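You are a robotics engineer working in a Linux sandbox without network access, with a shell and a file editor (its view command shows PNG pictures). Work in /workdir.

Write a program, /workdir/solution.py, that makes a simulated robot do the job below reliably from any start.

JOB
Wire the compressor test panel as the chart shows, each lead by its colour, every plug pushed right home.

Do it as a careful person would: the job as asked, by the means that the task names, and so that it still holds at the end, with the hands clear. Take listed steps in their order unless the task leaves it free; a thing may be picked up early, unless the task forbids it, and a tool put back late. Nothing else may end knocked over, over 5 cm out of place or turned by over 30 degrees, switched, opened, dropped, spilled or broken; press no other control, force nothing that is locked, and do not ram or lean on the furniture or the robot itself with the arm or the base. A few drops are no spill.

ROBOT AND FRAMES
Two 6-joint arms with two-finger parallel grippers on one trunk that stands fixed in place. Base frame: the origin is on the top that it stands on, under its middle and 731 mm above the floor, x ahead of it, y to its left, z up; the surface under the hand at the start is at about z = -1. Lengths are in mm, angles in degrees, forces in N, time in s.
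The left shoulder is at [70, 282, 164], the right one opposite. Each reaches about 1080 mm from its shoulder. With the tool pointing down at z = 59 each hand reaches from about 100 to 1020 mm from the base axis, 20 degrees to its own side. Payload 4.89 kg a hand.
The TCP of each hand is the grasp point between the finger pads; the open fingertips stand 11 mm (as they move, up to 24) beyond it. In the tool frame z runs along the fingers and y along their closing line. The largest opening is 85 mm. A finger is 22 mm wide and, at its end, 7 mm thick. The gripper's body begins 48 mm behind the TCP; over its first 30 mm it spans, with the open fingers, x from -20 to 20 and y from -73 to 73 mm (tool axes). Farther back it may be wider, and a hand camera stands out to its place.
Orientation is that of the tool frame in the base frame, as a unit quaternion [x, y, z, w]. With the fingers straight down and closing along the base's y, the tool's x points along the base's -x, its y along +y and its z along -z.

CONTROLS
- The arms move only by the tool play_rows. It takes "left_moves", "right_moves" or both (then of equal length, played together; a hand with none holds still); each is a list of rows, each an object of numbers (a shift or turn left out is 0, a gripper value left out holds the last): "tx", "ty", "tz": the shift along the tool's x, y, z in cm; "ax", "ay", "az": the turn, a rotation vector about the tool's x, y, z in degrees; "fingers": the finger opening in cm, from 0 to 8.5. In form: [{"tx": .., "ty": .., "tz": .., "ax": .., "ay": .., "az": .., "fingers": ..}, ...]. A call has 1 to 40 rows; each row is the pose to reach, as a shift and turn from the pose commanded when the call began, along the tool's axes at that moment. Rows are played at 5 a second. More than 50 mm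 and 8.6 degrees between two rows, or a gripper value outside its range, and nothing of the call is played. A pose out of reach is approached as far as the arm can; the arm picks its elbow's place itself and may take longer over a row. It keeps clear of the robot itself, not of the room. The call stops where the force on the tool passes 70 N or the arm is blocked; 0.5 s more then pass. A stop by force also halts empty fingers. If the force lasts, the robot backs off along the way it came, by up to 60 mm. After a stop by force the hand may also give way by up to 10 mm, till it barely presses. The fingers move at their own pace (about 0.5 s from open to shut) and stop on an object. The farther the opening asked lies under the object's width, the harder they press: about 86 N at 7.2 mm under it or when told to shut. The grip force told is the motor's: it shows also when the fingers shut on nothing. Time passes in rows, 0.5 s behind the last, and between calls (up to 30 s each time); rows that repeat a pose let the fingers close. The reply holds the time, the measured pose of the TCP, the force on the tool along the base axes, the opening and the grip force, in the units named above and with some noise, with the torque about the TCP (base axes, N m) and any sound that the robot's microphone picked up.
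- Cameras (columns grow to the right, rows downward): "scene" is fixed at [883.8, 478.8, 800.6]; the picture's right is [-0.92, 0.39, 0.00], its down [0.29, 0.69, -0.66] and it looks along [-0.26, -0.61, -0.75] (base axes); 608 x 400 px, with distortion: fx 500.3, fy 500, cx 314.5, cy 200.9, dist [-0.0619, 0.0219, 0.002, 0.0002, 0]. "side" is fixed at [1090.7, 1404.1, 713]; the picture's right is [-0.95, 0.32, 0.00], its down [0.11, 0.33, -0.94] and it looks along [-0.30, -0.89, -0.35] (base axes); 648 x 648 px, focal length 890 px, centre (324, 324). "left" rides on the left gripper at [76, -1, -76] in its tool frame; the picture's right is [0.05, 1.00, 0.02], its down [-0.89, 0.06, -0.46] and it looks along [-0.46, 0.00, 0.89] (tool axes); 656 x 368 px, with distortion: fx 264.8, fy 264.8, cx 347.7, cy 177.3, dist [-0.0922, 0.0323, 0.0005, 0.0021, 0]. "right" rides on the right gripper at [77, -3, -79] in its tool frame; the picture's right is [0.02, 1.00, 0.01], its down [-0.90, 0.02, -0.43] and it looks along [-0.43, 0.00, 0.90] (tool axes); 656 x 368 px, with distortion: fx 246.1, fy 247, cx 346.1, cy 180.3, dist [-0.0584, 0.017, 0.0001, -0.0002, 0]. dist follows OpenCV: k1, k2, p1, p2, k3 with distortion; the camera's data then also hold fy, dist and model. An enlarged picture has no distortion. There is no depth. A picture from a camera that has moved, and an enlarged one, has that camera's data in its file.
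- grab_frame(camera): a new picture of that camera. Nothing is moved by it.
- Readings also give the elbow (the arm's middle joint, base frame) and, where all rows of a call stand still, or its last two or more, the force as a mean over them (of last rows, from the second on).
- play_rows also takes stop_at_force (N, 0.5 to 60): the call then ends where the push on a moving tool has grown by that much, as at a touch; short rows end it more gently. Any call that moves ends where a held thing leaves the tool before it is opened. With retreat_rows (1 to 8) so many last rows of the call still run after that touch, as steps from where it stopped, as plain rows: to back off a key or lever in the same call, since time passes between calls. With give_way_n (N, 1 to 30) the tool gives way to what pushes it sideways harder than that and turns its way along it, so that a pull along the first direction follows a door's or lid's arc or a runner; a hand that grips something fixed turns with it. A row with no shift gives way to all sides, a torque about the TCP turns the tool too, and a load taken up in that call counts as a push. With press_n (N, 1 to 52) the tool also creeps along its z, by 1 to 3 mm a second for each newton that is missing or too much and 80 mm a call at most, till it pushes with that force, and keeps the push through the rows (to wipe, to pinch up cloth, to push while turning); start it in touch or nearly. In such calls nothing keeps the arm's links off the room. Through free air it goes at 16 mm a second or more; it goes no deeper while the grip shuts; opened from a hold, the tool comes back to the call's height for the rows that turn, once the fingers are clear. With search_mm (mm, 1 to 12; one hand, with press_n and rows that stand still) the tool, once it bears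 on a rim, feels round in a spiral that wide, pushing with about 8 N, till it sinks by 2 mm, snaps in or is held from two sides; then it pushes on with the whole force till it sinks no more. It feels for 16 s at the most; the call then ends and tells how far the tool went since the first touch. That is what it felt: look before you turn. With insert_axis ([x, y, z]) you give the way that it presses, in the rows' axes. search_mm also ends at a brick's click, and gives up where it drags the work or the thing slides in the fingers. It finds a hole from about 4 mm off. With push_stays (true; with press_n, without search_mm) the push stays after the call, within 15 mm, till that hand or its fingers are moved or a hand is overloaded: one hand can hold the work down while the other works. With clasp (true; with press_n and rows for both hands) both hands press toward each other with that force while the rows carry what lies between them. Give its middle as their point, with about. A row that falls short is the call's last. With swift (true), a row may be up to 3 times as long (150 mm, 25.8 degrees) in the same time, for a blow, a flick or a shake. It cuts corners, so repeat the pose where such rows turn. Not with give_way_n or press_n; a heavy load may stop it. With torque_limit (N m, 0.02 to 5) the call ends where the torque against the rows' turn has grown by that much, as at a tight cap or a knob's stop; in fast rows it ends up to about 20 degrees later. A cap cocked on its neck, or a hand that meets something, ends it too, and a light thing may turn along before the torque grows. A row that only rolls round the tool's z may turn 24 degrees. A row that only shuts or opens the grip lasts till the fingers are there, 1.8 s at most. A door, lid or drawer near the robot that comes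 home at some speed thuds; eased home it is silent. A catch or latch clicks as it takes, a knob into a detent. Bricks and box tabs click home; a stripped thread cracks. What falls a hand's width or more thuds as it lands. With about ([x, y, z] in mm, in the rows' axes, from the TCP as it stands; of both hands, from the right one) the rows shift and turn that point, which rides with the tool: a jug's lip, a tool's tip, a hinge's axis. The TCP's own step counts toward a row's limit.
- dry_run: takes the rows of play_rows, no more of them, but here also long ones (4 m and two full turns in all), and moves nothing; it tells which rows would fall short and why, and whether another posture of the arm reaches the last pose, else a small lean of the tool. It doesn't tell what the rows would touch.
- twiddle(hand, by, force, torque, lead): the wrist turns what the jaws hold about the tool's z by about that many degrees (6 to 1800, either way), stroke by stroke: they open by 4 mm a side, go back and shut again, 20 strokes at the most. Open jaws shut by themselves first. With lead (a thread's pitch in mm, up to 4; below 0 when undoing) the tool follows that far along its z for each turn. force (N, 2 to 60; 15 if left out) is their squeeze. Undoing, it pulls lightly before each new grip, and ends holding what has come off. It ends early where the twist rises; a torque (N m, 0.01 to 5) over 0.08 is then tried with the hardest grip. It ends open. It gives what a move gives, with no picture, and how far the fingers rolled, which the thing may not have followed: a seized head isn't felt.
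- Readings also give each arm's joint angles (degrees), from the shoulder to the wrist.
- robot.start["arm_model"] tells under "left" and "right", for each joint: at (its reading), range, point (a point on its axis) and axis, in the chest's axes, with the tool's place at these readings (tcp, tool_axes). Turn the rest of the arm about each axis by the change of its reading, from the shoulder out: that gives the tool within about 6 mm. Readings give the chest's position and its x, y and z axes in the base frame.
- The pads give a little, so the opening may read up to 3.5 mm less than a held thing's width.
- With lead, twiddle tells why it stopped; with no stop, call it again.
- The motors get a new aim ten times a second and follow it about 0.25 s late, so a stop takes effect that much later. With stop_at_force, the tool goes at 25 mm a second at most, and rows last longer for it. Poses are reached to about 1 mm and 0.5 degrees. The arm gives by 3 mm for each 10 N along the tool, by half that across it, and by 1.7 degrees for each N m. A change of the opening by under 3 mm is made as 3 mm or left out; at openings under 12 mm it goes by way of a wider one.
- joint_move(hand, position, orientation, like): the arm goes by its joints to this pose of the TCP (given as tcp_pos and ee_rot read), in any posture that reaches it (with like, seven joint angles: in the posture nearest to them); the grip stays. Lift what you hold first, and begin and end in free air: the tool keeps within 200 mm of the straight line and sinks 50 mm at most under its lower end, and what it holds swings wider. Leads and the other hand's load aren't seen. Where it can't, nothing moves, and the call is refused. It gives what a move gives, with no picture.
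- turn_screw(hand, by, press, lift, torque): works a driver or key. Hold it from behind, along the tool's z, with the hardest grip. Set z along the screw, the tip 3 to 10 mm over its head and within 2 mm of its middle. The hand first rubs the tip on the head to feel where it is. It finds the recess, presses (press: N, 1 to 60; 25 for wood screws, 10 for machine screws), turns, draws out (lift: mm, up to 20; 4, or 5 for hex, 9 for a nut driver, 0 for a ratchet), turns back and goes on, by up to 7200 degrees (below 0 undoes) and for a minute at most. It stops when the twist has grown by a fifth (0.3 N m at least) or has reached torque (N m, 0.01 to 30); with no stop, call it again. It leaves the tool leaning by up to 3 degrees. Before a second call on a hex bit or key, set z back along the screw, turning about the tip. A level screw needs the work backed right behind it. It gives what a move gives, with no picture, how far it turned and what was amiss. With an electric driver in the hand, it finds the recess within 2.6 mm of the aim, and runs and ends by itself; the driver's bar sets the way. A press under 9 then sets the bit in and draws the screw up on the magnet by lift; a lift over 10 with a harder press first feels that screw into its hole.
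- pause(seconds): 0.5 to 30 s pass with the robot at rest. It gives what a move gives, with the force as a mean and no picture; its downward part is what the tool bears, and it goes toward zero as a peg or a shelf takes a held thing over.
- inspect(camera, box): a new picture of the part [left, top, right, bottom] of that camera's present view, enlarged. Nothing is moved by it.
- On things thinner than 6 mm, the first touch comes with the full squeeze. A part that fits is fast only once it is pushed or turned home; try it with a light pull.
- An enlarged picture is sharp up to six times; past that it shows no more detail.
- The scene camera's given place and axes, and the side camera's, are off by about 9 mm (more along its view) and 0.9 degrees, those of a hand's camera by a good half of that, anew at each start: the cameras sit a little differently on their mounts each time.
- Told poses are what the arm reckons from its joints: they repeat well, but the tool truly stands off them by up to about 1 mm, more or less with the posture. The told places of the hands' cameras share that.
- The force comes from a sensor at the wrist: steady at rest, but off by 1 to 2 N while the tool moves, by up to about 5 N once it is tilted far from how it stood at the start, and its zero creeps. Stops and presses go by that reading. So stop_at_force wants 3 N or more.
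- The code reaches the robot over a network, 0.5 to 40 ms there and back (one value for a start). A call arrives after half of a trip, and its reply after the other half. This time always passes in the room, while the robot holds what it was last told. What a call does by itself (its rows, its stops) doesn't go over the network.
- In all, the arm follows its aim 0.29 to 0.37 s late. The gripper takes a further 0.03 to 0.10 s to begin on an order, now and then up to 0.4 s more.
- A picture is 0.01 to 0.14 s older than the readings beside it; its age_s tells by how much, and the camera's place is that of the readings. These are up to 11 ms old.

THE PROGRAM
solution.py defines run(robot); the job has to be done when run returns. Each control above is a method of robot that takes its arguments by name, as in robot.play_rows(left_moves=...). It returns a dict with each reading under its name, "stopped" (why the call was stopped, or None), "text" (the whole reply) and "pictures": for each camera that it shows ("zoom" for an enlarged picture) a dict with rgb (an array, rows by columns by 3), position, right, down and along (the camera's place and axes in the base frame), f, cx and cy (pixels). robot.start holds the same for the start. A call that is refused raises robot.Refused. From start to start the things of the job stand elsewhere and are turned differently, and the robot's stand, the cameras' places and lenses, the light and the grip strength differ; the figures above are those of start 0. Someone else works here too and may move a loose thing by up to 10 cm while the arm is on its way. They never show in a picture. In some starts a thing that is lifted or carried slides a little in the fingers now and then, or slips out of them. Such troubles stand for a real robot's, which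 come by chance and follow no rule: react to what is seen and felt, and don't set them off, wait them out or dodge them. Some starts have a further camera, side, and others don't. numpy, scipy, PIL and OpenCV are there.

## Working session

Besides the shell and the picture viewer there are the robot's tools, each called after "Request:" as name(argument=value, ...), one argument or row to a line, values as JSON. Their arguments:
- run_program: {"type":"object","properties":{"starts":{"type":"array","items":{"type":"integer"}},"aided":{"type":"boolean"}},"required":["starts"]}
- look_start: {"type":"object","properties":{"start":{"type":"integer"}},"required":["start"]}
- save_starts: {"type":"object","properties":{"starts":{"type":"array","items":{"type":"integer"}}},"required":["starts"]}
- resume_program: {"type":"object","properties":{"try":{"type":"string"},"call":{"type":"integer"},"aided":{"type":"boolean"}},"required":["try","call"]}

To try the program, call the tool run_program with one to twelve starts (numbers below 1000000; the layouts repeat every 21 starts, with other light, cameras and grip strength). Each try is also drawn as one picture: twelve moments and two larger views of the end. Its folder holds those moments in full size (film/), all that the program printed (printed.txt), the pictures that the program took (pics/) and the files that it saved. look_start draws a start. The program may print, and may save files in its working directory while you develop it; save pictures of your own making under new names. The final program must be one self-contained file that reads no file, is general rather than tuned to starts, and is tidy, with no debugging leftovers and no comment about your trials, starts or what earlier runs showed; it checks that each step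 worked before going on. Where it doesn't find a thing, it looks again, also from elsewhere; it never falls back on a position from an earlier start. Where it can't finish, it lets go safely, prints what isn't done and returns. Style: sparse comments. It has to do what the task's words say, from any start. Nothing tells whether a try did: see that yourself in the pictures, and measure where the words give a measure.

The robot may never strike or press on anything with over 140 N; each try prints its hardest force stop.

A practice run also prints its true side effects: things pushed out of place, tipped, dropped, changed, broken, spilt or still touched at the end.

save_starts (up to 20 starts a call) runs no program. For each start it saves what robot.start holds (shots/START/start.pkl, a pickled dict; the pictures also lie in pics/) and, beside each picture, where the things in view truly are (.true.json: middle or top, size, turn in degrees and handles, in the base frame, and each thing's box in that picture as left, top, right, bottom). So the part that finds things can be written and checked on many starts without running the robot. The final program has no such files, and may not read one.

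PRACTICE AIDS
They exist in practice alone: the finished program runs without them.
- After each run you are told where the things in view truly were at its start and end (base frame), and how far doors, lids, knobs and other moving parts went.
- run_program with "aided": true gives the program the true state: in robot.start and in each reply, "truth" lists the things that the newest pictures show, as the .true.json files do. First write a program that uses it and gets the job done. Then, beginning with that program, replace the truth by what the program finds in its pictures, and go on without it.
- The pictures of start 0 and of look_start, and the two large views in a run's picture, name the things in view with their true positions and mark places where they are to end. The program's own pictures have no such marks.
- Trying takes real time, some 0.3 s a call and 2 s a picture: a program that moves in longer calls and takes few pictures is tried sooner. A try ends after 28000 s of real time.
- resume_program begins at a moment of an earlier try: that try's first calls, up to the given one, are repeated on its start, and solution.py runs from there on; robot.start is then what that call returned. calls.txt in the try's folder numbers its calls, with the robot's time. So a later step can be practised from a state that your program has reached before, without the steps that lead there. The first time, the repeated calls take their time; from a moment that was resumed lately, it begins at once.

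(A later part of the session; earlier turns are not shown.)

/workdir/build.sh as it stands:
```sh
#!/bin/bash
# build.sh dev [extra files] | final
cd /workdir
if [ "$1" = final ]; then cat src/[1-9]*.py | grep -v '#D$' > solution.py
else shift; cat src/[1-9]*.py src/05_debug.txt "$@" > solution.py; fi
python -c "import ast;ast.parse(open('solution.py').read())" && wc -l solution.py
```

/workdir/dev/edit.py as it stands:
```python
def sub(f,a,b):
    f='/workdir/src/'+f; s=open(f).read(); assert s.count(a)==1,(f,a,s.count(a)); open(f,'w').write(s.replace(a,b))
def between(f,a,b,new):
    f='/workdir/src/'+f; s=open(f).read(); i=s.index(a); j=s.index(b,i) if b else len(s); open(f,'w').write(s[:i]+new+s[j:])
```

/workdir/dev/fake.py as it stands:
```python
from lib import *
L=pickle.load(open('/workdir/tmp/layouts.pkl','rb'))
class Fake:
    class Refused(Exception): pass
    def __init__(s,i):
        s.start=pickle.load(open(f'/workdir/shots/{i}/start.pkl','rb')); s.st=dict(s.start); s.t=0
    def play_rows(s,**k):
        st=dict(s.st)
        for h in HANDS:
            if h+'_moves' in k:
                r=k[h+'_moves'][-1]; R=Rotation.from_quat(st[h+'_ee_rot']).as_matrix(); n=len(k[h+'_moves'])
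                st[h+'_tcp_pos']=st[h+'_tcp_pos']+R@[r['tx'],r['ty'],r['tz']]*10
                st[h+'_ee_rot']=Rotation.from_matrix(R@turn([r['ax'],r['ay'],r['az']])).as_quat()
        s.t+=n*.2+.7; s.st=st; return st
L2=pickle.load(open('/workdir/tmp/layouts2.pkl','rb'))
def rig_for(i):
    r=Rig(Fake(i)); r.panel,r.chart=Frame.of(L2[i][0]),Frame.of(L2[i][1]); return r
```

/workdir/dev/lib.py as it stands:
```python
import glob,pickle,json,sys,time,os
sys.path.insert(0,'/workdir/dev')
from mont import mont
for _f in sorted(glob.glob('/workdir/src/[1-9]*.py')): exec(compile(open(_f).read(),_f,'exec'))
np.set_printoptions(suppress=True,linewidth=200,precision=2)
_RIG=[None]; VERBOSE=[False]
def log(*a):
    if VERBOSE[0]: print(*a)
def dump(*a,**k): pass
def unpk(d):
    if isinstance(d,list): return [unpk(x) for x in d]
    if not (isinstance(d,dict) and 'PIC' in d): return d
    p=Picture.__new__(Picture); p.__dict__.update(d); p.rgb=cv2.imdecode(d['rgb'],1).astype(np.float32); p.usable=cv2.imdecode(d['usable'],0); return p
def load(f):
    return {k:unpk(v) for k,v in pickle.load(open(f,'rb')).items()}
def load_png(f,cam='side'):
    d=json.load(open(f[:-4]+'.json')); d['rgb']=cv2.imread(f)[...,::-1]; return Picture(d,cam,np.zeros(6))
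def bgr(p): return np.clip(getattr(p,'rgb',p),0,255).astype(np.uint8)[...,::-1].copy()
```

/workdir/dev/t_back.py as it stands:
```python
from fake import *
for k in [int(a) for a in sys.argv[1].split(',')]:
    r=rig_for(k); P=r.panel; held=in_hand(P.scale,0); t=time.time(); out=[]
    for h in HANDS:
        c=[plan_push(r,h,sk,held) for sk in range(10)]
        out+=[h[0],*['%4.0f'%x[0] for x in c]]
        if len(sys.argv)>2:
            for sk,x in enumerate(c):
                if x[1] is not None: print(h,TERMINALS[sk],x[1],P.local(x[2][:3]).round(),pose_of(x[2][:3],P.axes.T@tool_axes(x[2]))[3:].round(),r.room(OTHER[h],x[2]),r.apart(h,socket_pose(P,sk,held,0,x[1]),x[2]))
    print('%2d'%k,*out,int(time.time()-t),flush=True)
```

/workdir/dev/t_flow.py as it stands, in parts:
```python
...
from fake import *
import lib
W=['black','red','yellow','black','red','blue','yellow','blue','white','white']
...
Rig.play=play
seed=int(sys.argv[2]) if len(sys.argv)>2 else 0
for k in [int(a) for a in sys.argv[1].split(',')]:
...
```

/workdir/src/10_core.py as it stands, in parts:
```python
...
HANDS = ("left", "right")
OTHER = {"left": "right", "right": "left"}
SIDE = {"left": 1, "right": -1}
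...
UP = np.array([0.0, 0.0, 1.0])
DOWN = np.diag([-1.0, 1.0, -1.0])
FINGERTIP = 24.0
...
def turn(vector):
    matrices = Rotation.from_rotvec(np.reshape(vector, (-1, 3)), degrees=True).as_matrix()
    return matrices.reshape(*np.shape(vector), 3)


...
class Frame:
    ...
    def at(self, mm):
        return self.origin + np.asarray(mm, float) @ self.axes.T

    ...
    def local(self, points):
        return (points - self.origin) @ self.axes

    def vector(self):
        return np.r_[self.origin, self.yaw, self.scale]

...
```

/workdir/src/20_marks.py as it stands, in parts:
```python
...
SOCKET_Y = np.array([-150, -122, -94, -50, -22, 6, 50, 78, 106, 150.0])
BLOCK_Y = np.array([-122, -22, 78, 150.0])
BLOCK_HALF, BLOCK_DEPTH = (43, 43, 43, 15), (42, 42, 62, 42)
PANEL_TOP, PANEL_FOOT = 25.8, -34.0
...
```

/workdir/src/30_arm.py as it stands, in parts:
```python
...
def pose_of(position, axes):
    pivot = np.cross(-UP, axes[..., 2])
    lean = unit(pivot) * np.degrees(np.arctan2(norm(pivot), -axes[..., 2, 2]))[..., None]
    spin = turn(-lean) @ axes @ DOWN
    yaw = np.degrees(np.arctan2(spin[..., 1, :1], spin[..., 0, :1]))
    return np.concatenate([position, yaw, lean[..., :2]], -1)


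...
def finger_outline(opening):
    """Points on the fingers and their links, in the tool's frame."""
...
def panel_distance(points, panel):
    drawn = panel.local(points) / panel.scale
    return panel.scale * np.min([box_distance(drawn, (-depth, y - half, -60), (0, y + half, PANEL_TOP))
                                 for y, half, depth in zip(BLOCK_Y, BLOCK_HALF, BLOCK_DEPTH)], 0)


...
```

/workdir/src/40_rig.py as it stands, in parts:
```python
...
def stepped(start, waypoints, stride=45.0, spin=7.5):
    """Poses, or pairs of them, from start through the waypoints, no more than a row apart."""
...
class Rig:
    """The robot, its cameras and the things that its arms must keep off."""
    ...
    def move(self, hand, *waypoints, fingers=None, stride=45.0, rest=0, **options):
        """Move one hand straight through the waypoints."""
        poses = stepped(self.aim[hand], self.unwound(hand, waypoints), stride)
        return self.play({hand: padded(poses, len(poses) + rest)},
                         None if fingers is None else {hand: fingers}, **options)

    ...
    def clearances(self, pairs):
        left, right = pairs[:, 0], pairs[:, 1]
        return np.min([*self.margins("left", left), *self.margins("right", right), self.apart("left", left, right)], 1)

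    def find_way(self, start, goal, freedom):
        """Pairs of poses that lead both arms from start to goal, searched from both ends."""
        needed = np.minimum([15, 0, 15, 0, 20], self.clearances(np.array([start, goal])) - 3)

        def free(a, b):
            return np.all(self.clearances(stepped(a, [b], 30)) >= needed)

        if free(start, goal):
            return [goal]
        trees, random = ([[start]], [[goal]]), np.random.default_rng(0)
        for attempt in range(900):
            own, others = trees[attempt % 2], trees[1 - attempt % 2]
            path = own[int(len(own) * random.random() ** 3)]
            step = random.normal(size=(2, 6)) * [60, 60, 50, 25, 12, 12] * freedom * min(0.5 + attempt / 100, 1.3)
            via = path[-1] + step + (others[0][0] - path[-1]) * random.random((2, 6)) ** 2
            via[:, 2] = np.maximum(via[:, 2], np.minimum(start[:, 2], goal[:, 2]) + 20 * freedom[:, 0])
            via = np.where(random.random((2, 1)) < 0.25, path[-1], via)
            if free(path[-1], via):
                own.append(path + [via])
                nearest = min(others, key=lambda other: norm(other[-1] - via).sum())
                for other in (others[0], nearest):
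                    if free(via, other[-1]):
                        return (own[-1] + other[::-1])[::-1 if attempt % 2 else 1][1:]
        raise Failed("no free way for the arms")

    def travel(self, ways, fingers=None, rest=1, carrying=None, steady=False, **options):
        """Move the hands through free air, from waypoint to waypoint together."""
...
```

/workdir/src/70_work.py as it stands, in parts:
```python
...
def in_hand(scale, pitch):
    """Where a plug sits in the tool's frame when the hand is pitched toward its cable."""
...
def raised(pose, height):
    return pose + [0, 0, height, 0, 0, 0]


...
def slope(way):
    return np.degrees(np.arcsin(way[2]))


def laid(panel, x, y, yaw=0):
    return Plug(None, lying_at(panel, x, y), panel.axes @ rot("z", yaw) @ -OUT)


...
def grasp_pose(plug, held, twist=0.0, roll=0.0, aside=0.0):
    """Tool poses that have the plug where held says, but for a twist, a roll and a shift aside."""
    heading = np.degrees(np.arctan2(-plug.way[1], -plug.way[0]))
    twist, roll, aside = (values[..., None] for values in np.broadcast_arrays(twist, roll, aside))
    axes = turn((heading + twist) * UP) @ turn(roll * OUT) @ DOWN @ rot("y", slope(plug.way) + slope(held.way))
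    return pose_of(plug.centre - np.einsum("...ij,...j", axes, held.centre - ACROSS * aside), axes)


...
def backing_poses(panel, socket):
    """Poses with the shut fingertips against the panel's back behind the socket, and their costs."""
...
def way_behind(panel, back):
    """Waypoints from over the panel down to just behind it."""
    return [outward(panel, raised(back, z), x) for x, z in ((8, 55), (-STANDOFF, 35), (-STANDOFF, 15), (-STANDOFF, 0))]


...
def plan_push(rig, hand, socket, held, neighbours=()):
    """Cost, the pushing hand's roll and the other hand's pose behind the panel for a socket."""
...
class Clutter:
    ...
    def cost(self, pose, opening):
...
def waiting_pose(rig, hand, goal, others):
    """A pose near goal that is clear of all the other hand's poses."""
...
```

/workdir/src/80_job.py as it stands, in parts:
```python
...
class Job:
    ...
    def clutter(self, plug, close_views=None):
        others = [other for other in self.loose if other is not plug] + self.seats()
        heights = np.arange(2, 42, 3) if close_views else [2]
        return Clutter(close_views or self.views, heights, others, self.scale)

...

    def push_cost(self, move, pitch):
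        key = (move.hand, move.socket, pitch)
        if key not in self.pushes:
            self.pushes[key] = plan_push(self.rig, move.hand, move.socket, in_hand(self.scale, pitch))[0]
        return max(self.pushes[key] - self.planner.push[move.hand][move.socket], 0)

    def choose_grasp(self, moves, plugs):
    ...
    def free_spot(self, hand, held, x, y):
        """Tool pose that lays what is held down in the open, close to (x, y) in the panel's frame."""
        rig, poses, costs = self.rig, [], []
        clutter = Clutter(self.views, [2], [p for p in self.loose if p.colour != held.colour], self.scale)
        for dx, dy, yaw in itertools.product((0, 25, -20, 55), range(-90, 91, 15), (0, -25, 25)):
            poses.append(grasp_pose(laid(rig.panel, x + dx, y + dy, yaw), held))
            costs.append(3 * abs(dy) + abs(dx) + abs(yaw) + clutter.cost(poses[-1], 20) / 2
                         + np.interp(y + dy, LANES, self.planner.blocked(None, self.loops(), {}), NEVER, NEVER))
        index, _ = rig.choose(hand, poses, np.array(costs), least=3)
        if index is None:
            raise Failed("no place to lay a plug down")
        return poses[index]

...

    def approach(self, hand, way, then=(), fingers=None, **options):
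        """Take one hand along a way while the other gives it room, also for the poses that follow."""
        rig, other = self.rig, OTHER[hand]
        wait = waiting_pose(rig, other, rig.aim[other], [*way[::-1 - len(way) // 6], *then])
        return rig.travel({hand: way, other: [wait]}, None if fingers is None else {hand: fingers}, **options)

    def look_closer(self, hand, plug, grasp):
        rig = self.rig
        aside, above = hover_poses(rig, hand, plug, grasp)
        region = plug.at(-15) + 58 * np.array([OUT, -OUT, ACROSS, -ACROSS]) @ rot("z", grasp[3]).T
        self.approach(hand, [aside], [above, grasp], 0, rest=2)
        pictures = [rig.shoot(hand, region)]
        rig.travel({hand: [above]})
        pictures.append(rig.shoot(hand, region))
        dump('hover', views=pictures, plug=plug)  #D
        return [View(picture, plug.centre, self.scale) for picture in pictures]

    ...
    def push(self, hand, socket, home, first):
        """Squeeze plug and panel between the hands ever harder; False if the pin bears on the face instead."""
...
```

```bash
cd /workdir/dev && (timeout 570 python t_back.py 0,1,2,3,4,5,6,7,8,9 > /tmp/f1.txt 2>&1 & timeout 570 python t_back.py 10,11,12,13,14,15,16,17,18,19 > /tmp/f2.txt 2>&1; wait; cat /tmp/f1.txt /tmp/f2.txt | cut -c1-700); cat > t_x.py <<'EOF'
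from fake import *
for k in range(20):
    r=rig_for(k); P=r.panel; print(k,P.vector().round(2), P.local(r.chart.origin).round(), round(r.chart.yaw-P.yaw))
EOF
python t_x.py; sed -n 1,30p ../src/20_marks.py
```

```text
 0 l   92  119  123  158  146  146  141  182  175  170 r  132  131  156  156  158  260  252  227  123   92 7
 1 l  134  205  208  370  257  255  198  inf  297  255 r  212  204  157  202  201  242  inf  inf   93  101 5
 2 l  122  122  131  179  150  157  185  228  232  235 r  160  171  206  218  210  280  196  108  102  106 7
 3 l   91  110  182  126  203  222  129  121  166  144 r  168  144  110  111  105  134   90   78   73  101 5
 4 l  140  148  142  145  141  133  119  153  162  193 r  420  347  303  260  272  314  233  175   90   92 6
 5 l  inf  346  333  297  321  307  191  inf  136  109 r  387  313  232  208  186  196  327  208   98   89 5
 6 l  246  219  193  185  295  271  128   80   71   89 r  363  283  225  141  126  126  110   71   71   86 4
 7 l  108  101   99  139  164  180  165  250  232  196 r  147  142  135  131  144  208  135  132   99  107 7
 8 l  313  241  228  210  180  175  136  inf  116  102 r  208  174  141  144  141  178  205  120   90   91 7
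 9 l  169  141  138  170  146  129  107  231  345  210 r  419  337  312  265  236  285  208   99   93   88 5
10 l  131  123  121  114  117  125  119  231  256  214 r  130  129  140  143  156  224  192  205  121  108 7
11 l  294  237  263  273  226  255  290  238  263  232 r  312  266  228  192  145  242  182  161  127   92 7
12 l  400  333  218  267  202  181  185  174  168  167 r  inf  inf  inf  inf  inf  inf  329  383  217  168 5
13 l  384  272  255  269  213  199  274  207  195  187 r  inf  inf  inf  inf  inf  inf  395  366  238  129 5
14 l   91  105  120  113  130  127  116  139  146  277 r  120  119  127  119  119  193  135  118  111  121 6
15 l  421  305  230  272  300  244  199  230  249  217 r  inf  inf  inf  inf  inf  inf  418  inf  287  173 4
16 l  134  136  131  147  154  170  181  290  319  247 r  162  159  159  165  166  267  227  219  107   94 7
17 l  100  100  100  111  201  234  311  280  299  250 r  167  161  201  195  178  252  262  278  255  154 7
18 l  298  263  255  244  219  220  164  119   84   93 r  272  230  191  156  143  156  114   75   72   90 5
19 l  231  219  223  341  246  248  375  267  286  225 r  259  236  225  197  185  271  215  203  115   92 7
0 [480.47 -10.    51.48   3.03   1.18] [-290.   -3.  213.] -3
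1 [452.99 -50.59  52.29   8.88   1.27] [-274.  -23.  211.] 0
2 [471.47   8.95  44.84   4.67   1.14] [-283.  -64.  215.] -6
3 [472.7  -22.69  48.48  11.97   1.26] [-308.    6.  211.] 11
4 [463.42 -50.16  44.19   4.62   1.19] [-306.  -19.  213.] -10
5 [349.15 -67.71  48.38  33.4    1.22] [-274.  -29.  212.] 0
6 [337.62 -37.57  48.83  32.74   1.28] [-289.  -80.  210.] 8
7 [443.9  -60.33  42.3   13.17   1.14] [-289.   81.  215.] 2
8 [337.46 -34.28  50.06  40.15   1.11] [-287.  -49.  216.] -6
9 [461.08 -64.73  54.94   4.38   1.25] [-304.  -41.  211.] -10
10 [455.7  -48.27  43.48  15.49   1.13] [-292.  -21.  214.] -8
11 [ 428.79 -108.66   49.26    1.54    1.11] [-268.  -18.  216.] 3
12 [ 444.32 -177.06   44.11   -6.13    1.14] [-291.   64.  215.] -6
13 [ 421.79 -149.6    45.86   -6.65    1.12] [-282.   -1.  216.] -1
14 [475.16  36.69  49.88  -3.91   1.19] [-309.   -5.  214.] 3
15 [ 439.06 -180.34   47.16   -8.53    1.27] [-290.   48.  211.] -5
16 [459.47 -69.53  42.09   8.89   1.15] [-280.  -27.  214.] -5
17 [448.03 -88.19  43.63   6.11   1.09] [-262.  108.  217.] -1
18 [273.32  -3.17  44.73  41.77   1.18] [-286.  -86.  213.] 1
19 [ 466.33 -104.22   41.47   -1.87    1.13] [-270.  -35.  215.] 0


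# ------------------------------------------------- the panel and the chart
# Panel frame: origin amid the sockets, x out of their face, y along the row.
# Chart frame: origin amid its top edge, x toward the reader.

TERMINALS = ("C", "R", "S", "T1", "T2A", "T2B", "HERM", "COM", "FAN", "M")
BLOCKS = ("COMPRESSOR", "CONTACTOR", "CAPACITOR", "FAN")
SOCKET_Y = np.array([-150, -122, -94, -50, -22, 6, 50, 78, 106, 150.0])
BLOCK_Y = np.array([-122, -22, 78, 150.0])
BLOCK_HALF, BLOCK_DEPTH = (43, 43, 43, 15), (42, 42, 62, 42)
PANEL_TOP, PANEL_FOOT = 25.8, -34.0
BOARD_HALF, BOARD_THICKNESS = 203.0, 11.0
CHART_DOWN = rot("y", -30) @ -UP
CHART_HALF, CHART_LENGTH, CHART_PITCH = 210.0, 306.0, 1.182
ACROSS, OUT = np.array([0.0, 1.0, 0.0]), np.array([1.0, 0.0, 0.0])
LETTER_WIDTHS = {"I": 28, "F": 61, "L": 61, "T": 61, "E": 67, "P": 67, "S": 67,
                 "G": 78, "O": 78, "M": 83, "W": 94, "1": 56, "2": 56}


def lettering(text):
    cells = []
    for letter in text:
        sheet = np.zeros((160, 160), np.uint8)
        cv2.putText(sheet, letter, (20, 120), cv2.FONT_HERSHEY_SIMPLEX, 2.7, 255, 12,
                    cv2.LINE_AA)
        x, y, w, h = cv2.boundingRect(sheet)
        gap = 1 if letter in "ATW" else 5
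        size = (LETTER_WIDTHS.get(letter, 72) - 2 * gap, 70)
        glyph = cv2.resize(sheet[y:y + h, x:x + w], size, interpolation=cv2.INTER_AREA)
```

```bash
cd /workdir/dev && cat > e1.py <<'EOF'
from edit import *
between('70_work.py','def backing_poses(','def way_behind(','''def backing_poses(panel, socket):
    """Poses with the shut fingers against the panel's back behind the socket, and their costs."""
    roll, pitch, yaw, aside = np.array(list(itertools.product(
        range(-60, 61, 10), range(-32, 17, 8), range(-120, 121, 30), range(-24, 25, 8)))).T
    axes = turn(np.c_[roll, pitch, 0 * yaw]) @ turn(np.outer(yaw, UP)) @ DOWN
    outline = finger_outline(0)
    fingers, links = (outline[part] @ axes.transpose(0, 2, 1) for part in (outline[:, 2] > -12, outline[:, 2] < -12))
    places = np.outer(3 - FINGERTIP * axes[:, 2, 2], UP)
    foremost = np.where((fingers + places[:, None])[..., 2] < PANEL_TOP * panel.scale + 2, fingers[..., 0], -np.inf)
    touching = foremost > foremost.max(1, keepdims=True) - 1
    places[:, 1] = (SOCKET_Y[socket] + aside) * panel.scale - np.average(fingers[..., 1], 1, touching)
    block = np.abs(BLOCK_Y - SOCKET_Y[socket]).argmin()
    places[:, 0] = -BLOCK_DEPTH[block] * panel.scale - foremost.max(1)
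    fits = ((np.abs(SOCKET_Y[socket] + aside - BLOCK_Y[block]) < BLOCK_HALF[block] - 6)
            & (panel_distance(panel.at(places[:, None] + links), panel).min(1) > 1.5))
    costs = (0.1 * aside ** 2 + 2e-4 * aside ** 4 + 0.03 * (roll ** 2 + pitch ** 2) + 2 * np.maximum(pitch, 0)
             + 40 * axes[:, 0, 1] ** 2)
    return pose_of(panel.at(places), panel.axes @ axes)[fits], costs[fits]


''')
EOF
python e1.py && rm e1.py && cd .. && ./build.sh dev && cd dev && (timeout 570 python t_back.py 0,1,2,3,4,5,6,7,8,9 > /tmp/f1.txt 2>&1 & timeout 570 python t_back.py 10,11,12,13,14,15,16,17,18,19 > /tmp/f2.txt 2>&1; wait; cat /tmp/f1.txt /tmp/f2.txt | cut -c1-700); python - <<'EOF'
import json,glob
for k in (1,22,5,26,13,34):
    f=glob.glob(f'/workdir/shots/{k}/pics/*scene.true.json')[0]
    t=json.load(open(f))
    t=t if isinstance(t,list) else t.get('things',t)
    print(k,[ (x.get('name'),x.get('middle') or x.get('top'),x.get('turn'),x.get('size')) for x in t if 'plug' not in x.get('name','') and 'lead' not in x.get('name','')][:4])
EOF
```

```text
1963 solution.py
 0 l  111  112  124  129  127  125  115  121  121  119 r  122  119  119  122  128  131  124  123  108  103 16
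 1 l  121  121  123  123  123  123  144  141  134  123 r  123  116  116  116  118  122  122  122   98  105 15
 2 l  117  124  126  126  126  126  123  125  133  134 r  121  126  127  134  134  134  120  114  101  111 18
 3 l   93  108  123  123  123  123  118  117  117  116 r  113  110  107  107  107  115   80   80   78  105 14
 4 l  155  160  147  123  120  118  112  121  121  118 r  401  308  253  238  176  184  153  118   94  100 17
 5 l  254  239  214  141  131  127  132  140  124  103 r  340  256  218  148  125  129  122  122   93   90 16
 6 l  214  196  164  138  128  122  114  100   81   89 r  336  263  205  132  120  124   95   73   71   88 13
 7 l  110  109  116  126  126  126  128  126  125  134 r  118  118  116  116  116  120  112  112  112  116 16
 8 l  243  174  159  134  128  128  113  115  110  101 r  185  161  136  126  122  122  126  114   93   94 17
 9 l  195  167  144  122  117  116  113  119  127  118 r  427  320  254  230  166  176  122  115   86   92 15
10 l  120  117  117  114  119  126  113  116  121  132 r  119  118  118  120  120  121  129  121  111  111 17
11 l  190  141  135  137  137  136  148  146  138  134 r  256  192  154  139  122  122  121  118  110   94 19
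12 l  325  294  269  251  166  173  140  133  127  122 r  inf  inf  inf  inf  inf  inf  390  266  229  160 16
13 l  341  263  236  194  173  179  155  145  136  123 r  inf  inf  inf  inf  inf  inf  306  261  187  132 15
14 l  100  106  114  120  118  118  112  119  125  220 r  115  115  116  117  118  118  111  111   98  125 16
15 l  398  262  263  285  228  182  148  137  135  129 r  inf  inf  inf  inf  inf  518  382  325  282  174 12
16 l  119  117  125  125  125  125  126  129  133  133 r  128  134  120  123  125  133  145  127  110  106 17
17 l  107  107  107  112  117  132  159  161  157  136 r  133  129  128  131  131  136  142  143  144  136 18
18 l  207  204  216  138  131  131  131   86   82   94 r  280  224  186  142  119  132  104   79   77   91 15
19 l  134  132  126  132  132  132  141  135  130  132 r  174  142  142  126  126  132  125  118  106   93 17
1 [('compressor test panel', None, None, [463.0, 90.0, 75.0])]
22 [('compressor test panel', None, None, [463.0, 90.0, 75.0])]
5 [('blue shirt', None, None, None)]
26 [('blue shirt', None, None, None)]
13 [('compressor test panel', None, None, [407.0, 80.0, 66.0])]
34 [('compressor test panel', None, None, [407.0, 80.0, 66.0])]
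```

```bash
cd /workdir/dev && (python t_back.py 0 v > /tmp/f1.txt & python t_back.py 15 v > /tmp/f2.txt; wait; cat /tmp/f1.txt /tmp/f2.txt | cut -c1-150)
```

```text
left C -30 [ -68. -190.   23.] [ 30.  30. -16.] [39.59] [35.38]
left R -20 [ -68. -159.   21.] [60. 40. -8.] [38.12] [40.94]
left S -20 [ -67. -130.   21.] [-30.  40.  -8.] [42.59] [27.57]
left T1 -30 [-68. -73.  25.] [60. 20. -8.] [34.18] [31.27]
left T2A -30 [-68. -40.  25.] [60. 20. -8.] [34.85] [31.27]
left T2B -30 [-68.  -7.  25.] [60. 20. -8.] [35.96] [31.27]
left HERM -30 [-91.  56.  24.] [60. 30. -0.] [38.25] [37.15]
left COM -30 [-91.  79.  26.] [60. 20. -0.] [50.25] [29.19]
left FAN -30 [-91. 113.  26.] [60. 20. -0.] [48.97] [29.19]
left M -30 [-68. 163.  25.] [60. 20. -8.] [43.79] [31.27]
right C 30 [ -68. -163.   25.] [-60. -20.  -8.] [52.48] [31.27]
right R 30 [ -68. -130.   25.] [-60. -20.  -8.] [48.69] [31.27]
right S 30 [-68. -97.  25.] [-60. -20.  -8.] [44.79] [31.27]
right T1 30 [-68. -45.  25.] [-60. -20.  -8.] [38.48] [31.27]
right T2A 30 [-68. -12.  25.] [-60. -20.  -8.] [34.39] [31.27]
right T2B 30 [-67.  20.  26.] [-60. -20.   0.] [63.87] [28.83]
right HERM 30 [-91.  72.  26.] [-60. -20.   0.] [39.03] [29.19]
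right COM 30 [-91. 105.  26.] [-60. -20.   0.] [40.52] [29.19]
right FAN 20 [-92. 140.  24.] [-60. -30.  -8.] [36.95] [30.4]
right M 20 [-71. 193.  24.] [-30. -20. -24.] [36.47] [26.04]
 0 l  111  112  124  129  127  125  115  121  121  119 r  122  119  119  122  128  131  124  123  108  103 16
left C 0 [ -73. -175.   18.] [ 60. -50. -16.] [16.96] [18.78]
left R 0 [ -72. -128.   21.] [-60. -40. -16.] [23.44] [16.87]
left S 10 [ -72. -106.   23.] [-30. -30. -16.] [14.67] [15.82]
left T1 -40 [-72. -77.  26.] [60. 10. -8.] [10.09] [34.67]
left T2A -30 [-72. -52.  26.] [60. 10. -8.] [17.15] [22.64]
left T2B -30 [-72.  -7.  25.] [60. 20. -8.] [12.54] [31.86]
left HERM -30 [-96.  50.  26.] [60. 20.  0.] [20.71] [30.31]
left COM -30 [-96.  86.  26.] [60. 20.  0.] [24.13] [30.31]
left FAN -30 [-96. 121.  26.] [60. 20.  0.] [25.2] [30.31]
left M -30 [-72. 176.  25.] [60. 20. -8.] [27.71] [31.86]
right T2B -10 [-71.   3.  24.] [-90.  20. -24.] [13.11] [7.72]
right HERM -10 [-98.  49.  25.] [ 60.  20. -16.] [21.37] [7.09]
right COM 10 [-97. 125.  18.] [120. -50.  -8.] [21.32] [35.11]
right FAN 10 [-93. 144.  21.] [-90. -40.  -0.] [28.01] [19.65]
right M 0 [-74. 213.  19.] [-30. -40. -24.] [26.37] [26.91]
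15 l  398  262  263  285  228  182  148  137  135  129 r  inf  inf  inf  inf  inf  518  382  325  282  174 12
```

```bash
cd /workdir/dev && (timeout 570 python t_flow.py 1,13,6,5,12 > /tmp/f1.txt 2>&1 & timeout 570 python t_flow.py 10,15,9,4,18 1 > /tmp/f2.txt 2>&1; wait; cat /tmp/f1.txt /tmp/f2.txt | cut -c1-700)
```

```text
1 cpu 30 sim 345 whi/l>310 blu/l>460 red/rR red/rT2A bla/rT1 bla/rC yel/rS yel/rHERM blu/lT2B blu/rCOM whi/rFAN whi/rM
13 cpu 32 sim 341 whi/l>460 blu/l>350 red/lT2A red/lR bla/lC bla/lT1 yel/lS yel/lHERM blu/lT2B blu/lCOM whi/lFAN whi/lM
6 cpu 31 sim 362 bla/l>-310 whi/l>260 blu/lT2B blu/rCOM yel/rHERM yel/lS red/lT2A red/lR bla/lT1 bla/lC whi/rFAN whi/rM
5 cpu 41 sim 404 whi/l>290 blu/l>-280 red/lR red/rT2A bla/lC bla/lT1 yel/lS yel/rHERM blu/lT2B blu/rCOM [no free way for the arms ['fetch', 'wire', 'back_panel', 'travel']] whi/rFAN whi/rM
12 cpu 34 sim 340 whi/l>460 blu/l>360 red/lR red/lT2A bla/lC bla/lT1 yel/lS yel/lHERM blu/lT2B blu/lCOM whi/lFAN whi/lM
10 cpu 31 sim 343 whi/l>460 blu/l>330 red/lR red/lT2A bla/rC bla/lT1 yel/lS yel/lHERM blu/rT2B blu/lCOM whi/lFAN whi/rM
15 cpu 34 sim 478 whi/l>460 blu/l>350 [no place to lay a plug down ['fetch']] [no place to lay a plug down ['fetch']] red/l>-80 bla/l>280 blu/lT2B blu/lCOM red/lR red/lT2A yel/lHERM yel/lS bla/lT1 bla/lC whi/lFAN whi/lM
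9 cpu 30 sim 343 whi/l>290 blu/l>460 red/lR red/lT2A bla/lC bla/lT1 yel/lS yel/lHERM blu/lT2B blu/rCOM whi/rFAN whi/rM
4 cpu 33 sim 343 whi/l>460 blu/l>360 red/lR red/lT2A bla/lC bla/lT1 yel/lS yel/lHERM blu/lT2B blu/rCOM whi/lFAN whi/rM
18 cpu 32 sim 386 whi/l>-290 blu/r>260 red/lR red/rT2A bla/lC bla/lT1 yel/rS yel/rHERM blu/rT2B blu/rCOM whi/lFAN whi/rM
```

```bash
cd /workdir/dev && cat > t_x.py <<'EOF'
import sys,re
src=open('t_flow.py').read()
src=src.replace("seed=int(","""fw=Rig.find_way
def fw2(s,a,b,f):
    try: return fw(s,a,b,f)
    except Failed:
        np.set_printoptions(precision=0,suppress=True)
        print('NOWAY',a,b,s.clearances(a[None]),s.clearances(b[None]), [s.clearances(p[None]) for p in stepped(a,[b],40)]); raise
Rig.find_way=fw2
fs=Job.free_spot
def fs2(s,h,held,x,y):
    try: return fs(s,h,held,x,y)
    except Failed:
        print('NOSPOT',h,held.centre,held.way,x,y,s.g.move,s.g.cost); raise
Job.free_spot=fs2
seed=int(""")
exec(src)
EOF
(python t_x.py 5 > /tmp/f1.txt 2>&1 & python t_x.py 15 1 > /tmp/f2.txt 2>&1; wait; cat /tmp/f1.txt /tmp/f2.txt | cut -c1-1500)
```

```text
NOWAY [[560. 105. 373.  31. -16.  10.]
 [342. 179. 192.  33.   0.   0.]] [[200.  60. 193.   3. -25. -35.]
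 [342. 179. 192.  33.   0.   0.]] [233. 500.  99. 500.  80.] [110. 500.  99. 500.  47.] [array([234., 500.,  99., 500.,  44.]), array([236., 500.,  99., 500.,  13.]), array([238., 500.,  99., 500., -14.]), array([241., 500.,  99., 500., -27.]), array([245., 500.,  99., 500., -50.]), array([251., 500.,  99., 500., -70.]), array([231., 500.,  99., 500., -48.]), array([193., 500.,  99., 500., -31.]), array([158., 500.,  99., 500., -14.]), array([130., 500.,  99., 500.,   8.]), array([110., 500.,  99., 500.,  47.])]
5 cpu 40 sim 404 whi/l>290 blu/l>-280 red/lR red/rT2A bla/lC bla/lT1 yel/lS yel/rHERM blu/lT2B blu/rCOM [no free way for the arms ['fetch', 'wire', 'back_panel', 'travel', 'fw2']] whi/rFAN whi/rM
NOSPOT left [ 6.93 -0.   20.58] [ 0.87 -0.   -0.5 ] 80.0 -80.0 Move(cost=np.float64(808.1257975270199), colour='red', hand='left', socket=None, landing=np.float64(-30.0), place=np.float64(-80.0)) 1008.0775777158989
NOSPOT left [ 4.33  0.   22.08] [ 0.85  0.   -0.52] 80.0 -80.0 Move(cost=np.float64(808.1257975270199), colour='red', hand='left', socket=None, landing=np.float64(-30.0), place=np.float64(-80.0)) 1121.5113520272691
15 cpu 34 sim 478 whi/l>460 blu/l>350 [no place to lay a plug down ['fetch', 'fs2']] [no place to lay a plug down ['fetch', 'fs2']] red/l>-80 bla/l>280 blu/lT2B blu/lCOM red/lR red/lT2A yel/lHERM yel/lS bla/lT1 bla/lC whi/lFAN whi/lM
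```

```bash
cd /workdir/dev && cat > e1.py <<'EOF'
from edit import *
sub('40_rig.py','''        for attempt in range(900):
''','''        aside = np.array([(380, SIDE[hand] * 560, self.panel.origin[2] + 325, 0, 0, 0) for hand in HANDS])
        for attempt in range(2000):
''')
sub('40_rig.py','''            via = path[-1] + step + (others[0][0] - path[-1]) * random.random((2, 6)) ** 2
''','''            pull = (aside - path[-1]) * freedom ** 2 if attempt > 60 and attempt % 3 == 0 else others[0][0] - path[-1]
            via = path[-1] + step + pull * random.random((2, 6)) ** 2
''')
sub('40_rig.py','''                        return (own[-1] + other[::-1])''','''                        if attempt > 100: log('  attempts', attempt)  #D
                        return (own[-1] + other[::-1])''')
sub('80_job.py','''        for dx, dy, yaw in itertools.product((0, 25, -20, 55), range(-90, 91, 15), (0, -25, 25)):
            poses.append(grasp_pose(laid(rig.panel, x + dx, y + dy, yaw), held))
            costs.append(3 * abs(dy) + abs(dx) + abs(yaw) + clutter.cost(poses[-1], 20) / 2
''','''        for dx, dy, yaw, tilt in itertools.product((0, 25, -20, 55), range(-90, 91, 15), (0, -25, 25),
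                                                   {0, abs(round(slope(held.way)))}):
            pose = grasp_pose(laid(rig.panel, x + dx, y + dy, yaw), in_hand(self.scale, 0) if tilt else held)
            poses.append(raised(pose, tilt / 6))
            costs.append(3 * abs(dy) + abs(dx) + abs(yaw) + 6 * tilt + clutter.cost(pose, 20) / 2
''')
EOF
python e1.py && rm e1.py && cd .. && ./build.sh dev && cd dev && cat lib.py ../src/05_debug.txt && sed -i 's/^import lib$/import lib\nlib.log=lambda *a:print(*a) if a[0]=="  attempts" else 0/' t_flow.py && (python t_x.py 5,8,6 > /tmp/f1.txt 2>&1 & python t_x.py 15,5,18 1 > /tmp/f2.txt 2>&1; wait; cat /tmp/f1.txt /tmp/f2.txt | cut -c1-1500)
```

```text
1968 solution.py
import glob,pickle,json,sys,time,os
sys.path.insert(0,'/workdir/dev')
from mont import mont
for _f in sorted(glob.glob('/workdir/src/[1-9]*.py')): exec(compile(open(_f).read(),_f,'exec'))
np.set_printoptions(suppress=True,linewidth=200,precision=2)
_RIG=[None]; VERBOSE=[False]
def log(*a):
    if VERBOSE[0]: print(*a)
def dump(*a,**k): pass
def unpk(d):
    if isinstance(d,list): return [unpk(x) for x in d]
    if not (isinstance(d,dict) and 'PIC' in d): return d
    p=Picture.__new__(Picture); p.__dict__.update(d); p.rgb=cv2.imdecode(d['rgb'],1).astype(np.float32); p.usable=cv2.imdecode(d['usable'],0); return p
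def load(f):
    return {k:unpk(v) for k,v in pickle.load(open(f,'rb')).items()}
def load_png(f,cam='side'):
    d=json.load(open(f[:-4]+'.json')); d['rgb']=cv2.imread(f)[...,::-1]; return Picture(d,cam,np.zeros(6))
def bgr(p): return np.clip(getattr(p,'rgb',p),0,255).astype(np.uint8)[...,::-1].copy()
import pickle, time
_T0 = time.time(); _RIG = [None]; _N = [0]
np.set_printoptions(suppress=True, precision=2, linewidth=200)
def log(*a):
    with open('log.txt', 'a') as f:
        print(_RIG[0] and _RIG[0].state['time'], round(time.time() - _T0), *[round(float(x), 2) if isinstance(x, (float, np.floating)) else x for x in a], file=f)
def _pk(p):
    if isinstance(p, Picture):
        return dict({k: v for k, v in vars(p).items() if k in ('camera', 'fix', 'told_eye', 'told_axes', 'focal', 'centre', 'dist', 'size', 'truth', 'tool')}, PIC=1, rgb=cv2.imencode('.png', p.rgb.astype(np.uint8), [cv2.IMWRITE_PNG_COMPRESSION, 1])[1], usable=cv2.imencode('.png', p.usable)[1])
    if isinstance(p, (list, tuple)): return [_pk(x) for x in p]
    if isinstance(p, Plug): return dict(vars(p))
    return p
def dump(name, **k):
    _N[0] += 1; r = _RIG[0]
    k = {a: _pk(b) for a, b in k.items()}
    k.setdefault('panel', r.panel.vector()); k.setdefault('chart', r.chart.vector()); k['aim'] = dict(r.aim); k['time'] = r.state['time']; k['measured'] = {h: r.measured(h) for h in HANDS}
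    pickle.dump(k, open('d%03d_%s.pkl' % (_N[0], name), 'wb'))
  attempts 378
5 cpu 33 sim 370 whi/l>290 blu/l>-280 red/lR red/rT2A bla/lC bla/lT1 yel/lS yel/rHERM blu/lT2B blu/rCOM whi/rFAN whi/rM
  attempts 119
8 cpu 33 sim 370 whi/l>-310 blu/l>250 red/rT2A red/rR bla/rC bla/rT1 yel/rS yel/lHERM blu/rT2B blu/rCOM whi/lFAN whi/rM
  attempts 693
6 cpu 32 sim 360 bla/l>-310 whi/l>260 blu/lT2B blu/rCOM yel/rHERM yel/lS red/lT2A red/lR bla/lT1 bla/lC whi/rFAN whi/rM
15 cpu 30 sim 377 whi/l>460 blu/l>350 red/l>-80 red/lR red/lT2A bla/lC bla/lT1 yel/lS yel/lHERM blu/lT2B blu/lCOM whi/lFAN whi/lM
  attempts 219
5 cpu 32 sim 377 whi/l>290 blu/l>-280 red/lR red/rT2A bla/lC bla/lT1 yel/lS yel/rHERM blu/lT2B blu/rCOM whi/rFAN whi/rM
  attempts 283
18 cpu 33 sim 385 whi/l>-290 blu/r>260 red/lR red/rT2A bla/lC bla/lT1 yel/rS yel/rHERM blu/rT2B blu/rCOM whi/lFAN whi/rM
```

```bash
cd /workdir/dev && cp -r ../src /tmp/src_a && cat > e1.py <<'EOF'
from edit import *
sub('80_job.py','''    def push_cost(self, move, pitch):
        key = (move.hand, move.socket, pitch)
        if key not in self.pushes:
            self.pushes[key] = plan_push(self.rig, move.hand, move.socket, in_hand(self.scale, pitch))[0]
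        return max(self.pushes[key] - self.planner.push[move.hand][move.socket], 0)
''','''    def push_cost(self, move, pitch):
        key = (move.hand, move.socket, pitch)
        if key not in self.pushes:
            self.pushes[key] = plan_push(self.rig, move.hand, move.socket, in_hand(self.scale, pitch))[0]
        return max(self.pushes[key] - self.planner.push[move.hand][move.socket], 0)
''')
sub('80_job.py','''        wait = waiting_pose(rig, other, rig.aim[other], [*way[::-1 - len(way) // 6], *then])
''','''        goal = rig.aim[other] if "carrying" in options else np.r_[260, SIDE[other] * 330, rig.panel.origin[2] + 225, 0, 0, 0]
        wait = waiting_pose(rig, other, goal, [*way[::-1 - len(way) // 6], *then])
''')
EOF
python e1.py && rm e1.py && cd .. && ./build.sh dev && cd dev && (python t_x.py 5,8,6,0 > /tmp/f1.txt 2>&1 & python t_x.py 15,5,18,12 1 > /tmp/f2.txt 2>&1; wait; cat /tmp/f1.txt /tmp/f2.txt | cut -c1-1500)
```

```text
1969 solution.py
5 cpu 37 sim 363 whi/l>290 blu/l>-280 red/lR red/rT2A bla/lC bla/lT1 yel/lS yel/rHERM blu/lT2B blu/rCOM whi/rFAN whi/rM
8 cpu 33 sim 359 whi/l>-310 blu/l>250 red/rT2A red/rR bla/rC bla/rT1 yel/rS yel/lHERM blu/rT2B blu/rCOM whi/lFAN whi/rM
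  attempts 318
6 cpu 26 sim 361 bla/l>-310 whi/l>260 blu/lT2B blu/rCOM yel/rHERM yel/lS red/lT2A red/lR bla/lT1 bla/lC whi/rFAN whi/rM
0 cpu 26 sim 349 whi/l>460 blu/l>340 red/lR red/lT2A bla/lC bla/rT1 yel/rS yel/lHERM blu/lT2B blu/lCOM whi/lFAN whi/rM
15 cpu 37 sim 374 whi/l>460 blu/l>350 red/l>-80 red/lR red/lT2A bla/lC bla/lT1 yel/lS yel/lHERM blu/lT2B blu/lCOM whi/lFAN whi/lM
5 cpu 33 sim 367 whi/l>290 blu/l>-280 red/lR red/rT2A bla/lC bla/lT1 yel/lS yel/rHERM blu/lT2B blu/rCOM whi/rFAN whi/rM
  attempts 192
18 cpu 28 sim 384 whi/l>-290 blu/r>260 red/lR red/rT2A bla/lC bla/lT1 yel/rS yel/rHERM blu/rT2B blu/rCOM whi/lFAN whi/rM
12 cpu 30 sim 337 whi/l>460 blu/l>350 red/lR red/lT2A bla/lC bla/lT1 yel/lS yel/lHERM blu/lT2B blu/lCOM whi/lFAN whi/lM
```

```bash
cd /workdir/dev && cat > e1.py <<'EOF'
from edit import *
between('80_job.py','    def approach(','    def look_closer(','''    def approach(self, hand, way, then=(), fingers=None, standby=None, **options):
        """Take one hand along a way while the other gives it room, also for the poses that follow."""
        rig, other = self.rig, OTHER[hand]
        wait = waiting_pose(rig, other, rig.aim[other] if standby is None else standby,
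                            [*way[::-1 - len(way) // 6], *then])
        return rig.travel({hand: way, other: [wait]}, None if fingers is None else {hand: fingers}, **options)

''')
sub('80_job.py','''        self.approach(hand, [aside], [above, grasp], 0, rest=2)
''','''        standby = np.array([260, -SIDE[hand] * 330, rig.panel.origin[2] + 225, 0, 0, 0])
        self.approach(hand, [aside], [above, grasp], 0, standby, rest=2)
''')
EOF
python e1.py && rm e1.py && cd .. && ./build.sh dev
```

```text
1970 solution.py
```

Request:
run_program(
  starts=[1,5,15],
  aided=true,
)

```text
start 1: the program ran to its end; ended at 544 s after 305 calls; force stops 0; side effects: none; picture: runs/024_start1/film.png
truly, at the start (base frame, mm): black test lead middle [590.0, 74.0, 13.0]; black bullet plug middle [504.0, 35.0, 16.0], turned 119.0 degrees; black bullet plug middle [487.0, 73.0, 16.0], turned 99.0 degrees; red test lead middle [646.0, -174.0, 15.0]; red bullet plug middle [590.0, -235.0, 16.0], turned 106.0 degrees; red bullet plug middle [553.0, -231.0, 16.0], turned 137.0 degrees; yellow test lead middle [584.0, 178.0, 13.0]; yellow bullet plug middle [532.0, 119.0, 16.0], turned 147.0 degrees; yellow bullet plug middle [489.0, 119.0, 16.0], turned 125.0 degrees; blue test lead middle [633.0, -132.0, 14.0]; blue bullet plug middle [557.0, -136.0, 16.0], turned 94.0 degrees; blue bullet plug middle [538.0, -183.0, 16.0], turned 132.0 degrees; white test lead middle [580.0, -47.0, 13.0]; white bullet plug middle [492.0, -101.0, 16.0], turned 93.0 degrees; white bullet plug middle [489.0, -49.0, 16.0], turned 132.0 degrees; compressor test panel middle [413.0, -57.0, 47.0], turned 99.0 degrees
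truly, at the end (base frame, mm): black test lead middle [565.0, -161.0, 31.0]; black bullet plug middle [484.0, -239.0, 53.0], turned 98.0 degrees; black bullet plug middle [467.0, -114.0, 53.0], turned 97.0 degrees; red test lead middle [562.0, -127.0, 32.0]; red bullet plug middle [481.0, -204.0, 53.0], turned 98.0 degrees; red bullet plug middle [462.0, -79.0, 53.0], turned 97.0 degrees; yellow test lead middle [544.0, -58.0, 42.0]; yellow bullet plug middle [449.0, 11.0, 53.0], turned -83.0 degrees; yellow bullet plug middle [474.0, -169.0, 53.0], turned 98.0 degrees; blue test lead middle [540.0, 23.0, 39.0]; blue bullet plug middle [444.0, 46.0, 53.0], turned -83.0 degrees; blue bullet plug middle [456.0, -44.0, 53.0], turned 98.0 degrees; white test lead middle [527.0, 108.0, 31.0]; white bullet plug middle [439.0, 81.0, 53.0], turned 98.0 degrees; white bullet plug middle [431.0, 137.0, 52.0], turned 99.0 degrees; compressor test panel middle [404.0, -59.0, 47.0], turned 98.0 degrees
All plugs are home.

start 5: the program ran to its end; ended at 566 s after 317 calls; force stops 0; side effects: none; picture: runs/024_start5/film.png
truly, at the start (base frame, mm): black test lead middle [415.0, 106.0, 11.0]; black bullet plug middle [352.0, 0.0, 13.0], turned 140.0 degrees; black bullet plug middle [339.0, 87.0, 13.0], turned 146.0 degrees; red test lead middle [572.0, -120.0, 10.0]; red bullet plug middle [512.0, -192.0, 13.0], turned 131.0 degrees; red bullet plug middle [488.0, -178.0, 13.0], turned 128.0 degrees; yellow test lead middle [381.0, 182.0, 9.0]; yellow bullet plug middle [325.0, 158.0, 15.0], turned 82.0 degrees; yellow bullet plug middle [277.0, 140.0, 13.0], turned 126.0 degrees; blue test lead middle [522.0, -82.0, 10.0]; blue bullet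 plug middle [441.0, -153.0, 13.0], turned 119.0 degrees; blue bullet plug middle [447.0, -123.0, 13.0], turned 126.0 degrees; white test lead middle [449.0, 33.0, 10.0]; white bullet plug middle [400.0, -81.0, 13.0], turned 157.0 degrees; white bullet plug middle [352.0, 40.0, 13.0], turned 128.0 degrees; blue shirt middle [498.0, -529.0, 42.0], its own corners (two of the hem, then the upper outer ends) [[441.0, -454.0, 2.0], [520.0, -528.0, 0.0], [346.0, -529.0, 10.0], [512.0, -439.0, 0.0]], the middle of its top edge [529.0, -640.0, 3.0], 12% lying open
truly, at the end (base frame, mm): black test lead middle [494.0, -112.0, 35.0]; black bullet plug middle [390.0, -115.0, 48.0], turned -56.0 degrees; black bullet plug middle [456.0, -217.0, 48.0], turned 123.0 degrees; red test lead middle [482.0, -89.0, 27.0]; red bullet plug middle [438.0, -189.0, 48.0], turned 123.0 degrees; red bullet plug middle [371.0, -86.0, 48.0], turned 122.0 degrees; yellow test lead middle [436.0, -33.0, 39.0]; yellow bullet plug middle [323.0, -13.0, 48.0], turned -58.0 degrees; yellow bullet plug middle [419.0, -160.0, 48.0], turned 123.0 degrees; blue test lead middle [402.0, 26.0, 35.0]; blue bullet plug middle [305.0, 16.0, 48.0], turned 135.0 degrees; blue bullet plug middle [352.0, -57.0, 48.0], turned 123.0 degrees; white test lead middle [355.0, 106.0, 27.0]; white bullet plug middle [286.0, 45.0, 49.0], turned 123.0 degrees; white bullet plug middle [256.0, 90.0, 48.0], turned 123.0 degrees; compressor test panel middle [313.0, -92.0, 43.0], turned 123.0 degrees
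All plugs are home.

start 15: the program ran to its end; ended at 534 s after 303 calls; force stops 0; side effects: none; picture: runs/024_start15/film.png
truly, at the start (base frame, mm): black test lead middle [611.0, -134.0, 7.0]; black bullet plug middle [516.0, -136.0, 11.0], turned 63.0 degrees; black bullet plug middle [535.0, -59.0, 11.0], turned 32.0 degrees; red test lead middle [556.0, -390.0, 7.0]; red bullet plug middle [487.0, -403.0, 11.0], turned 49.0 degrees; red bullet plug middle [448.0, -329.0, 11.0], turned 61.0 degrees; yellow test lead middle [582.0, -70.0, 8.0]; yellow bullet plug middle [487.0, -37.0, 11.0], turned 45.0 degrees; yellow bullet plug middle [513.0, -2.0, 11.0], turned 83.0 degrees; blue test lead middle [607.0, -257.0, 9.0]; blue bullet plug middle [530.0, -283.0, 11.0], turned 73.0 degrees; blue bullet plug middle [502.0, -261.0, 11.0], turned 118.0 degrees; white test lead middle [568.0, -186.0, 8.0]; white bullet plug middle [470.0, -193.0, 11.0], turned 59.0 degrees; white bullet plug middle [483.0, -117.0, 11.0], turned 85.0 degrees; compressor test panel middle [398.0, -175.0, 42.0], turned 81.0 degrees
truly, at the end (base frame, mm): black test lead middle [523.0, -318.0, 24.0]; black bullet plug middle [424.0, -369.0, 47.0], turned 82.0 degrees; black bullet plug middle [441.0, -244.0, 47.0], turned 82.0 degrees; red test lead middle [512.0, -283.0, 26.0]; red bullet plug middle [446.0, -209.0, 47.0], turned 82.0 degrees; red bullet plug middle [429.0, -334.0, 47.0], turned 83.0 degrees; yellow test lead middle [529.0, -219.0, 27.0]; yellow bullet plug middle [459.0, -120.0, 47.0], turned -95.0 degrees; yellow bullet plug middle [434.0, -299.0, 47.0], turned 82.0 degrees; blue test lead middle [542.0, -134.0, 29.0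]; blue bullet plug middle [463.0, -85.0, 47.0], turned 80.0 degrees; blue bullet plug middle [451.0, -174.0, 47.0], turned 83.0 degrees; white test lead middle [557.0, -41.0, 24.0]; white bullet plug middle [476.0, 5.0, 47.0], turned 80.0 degrees; white bullet plug middle [468.0, -49.0, 47.0], turned 82.0 degrees; wiring chart middle [212.0, -103.0, 125.0], turned 77.0 degrees
All plugs are home.
```

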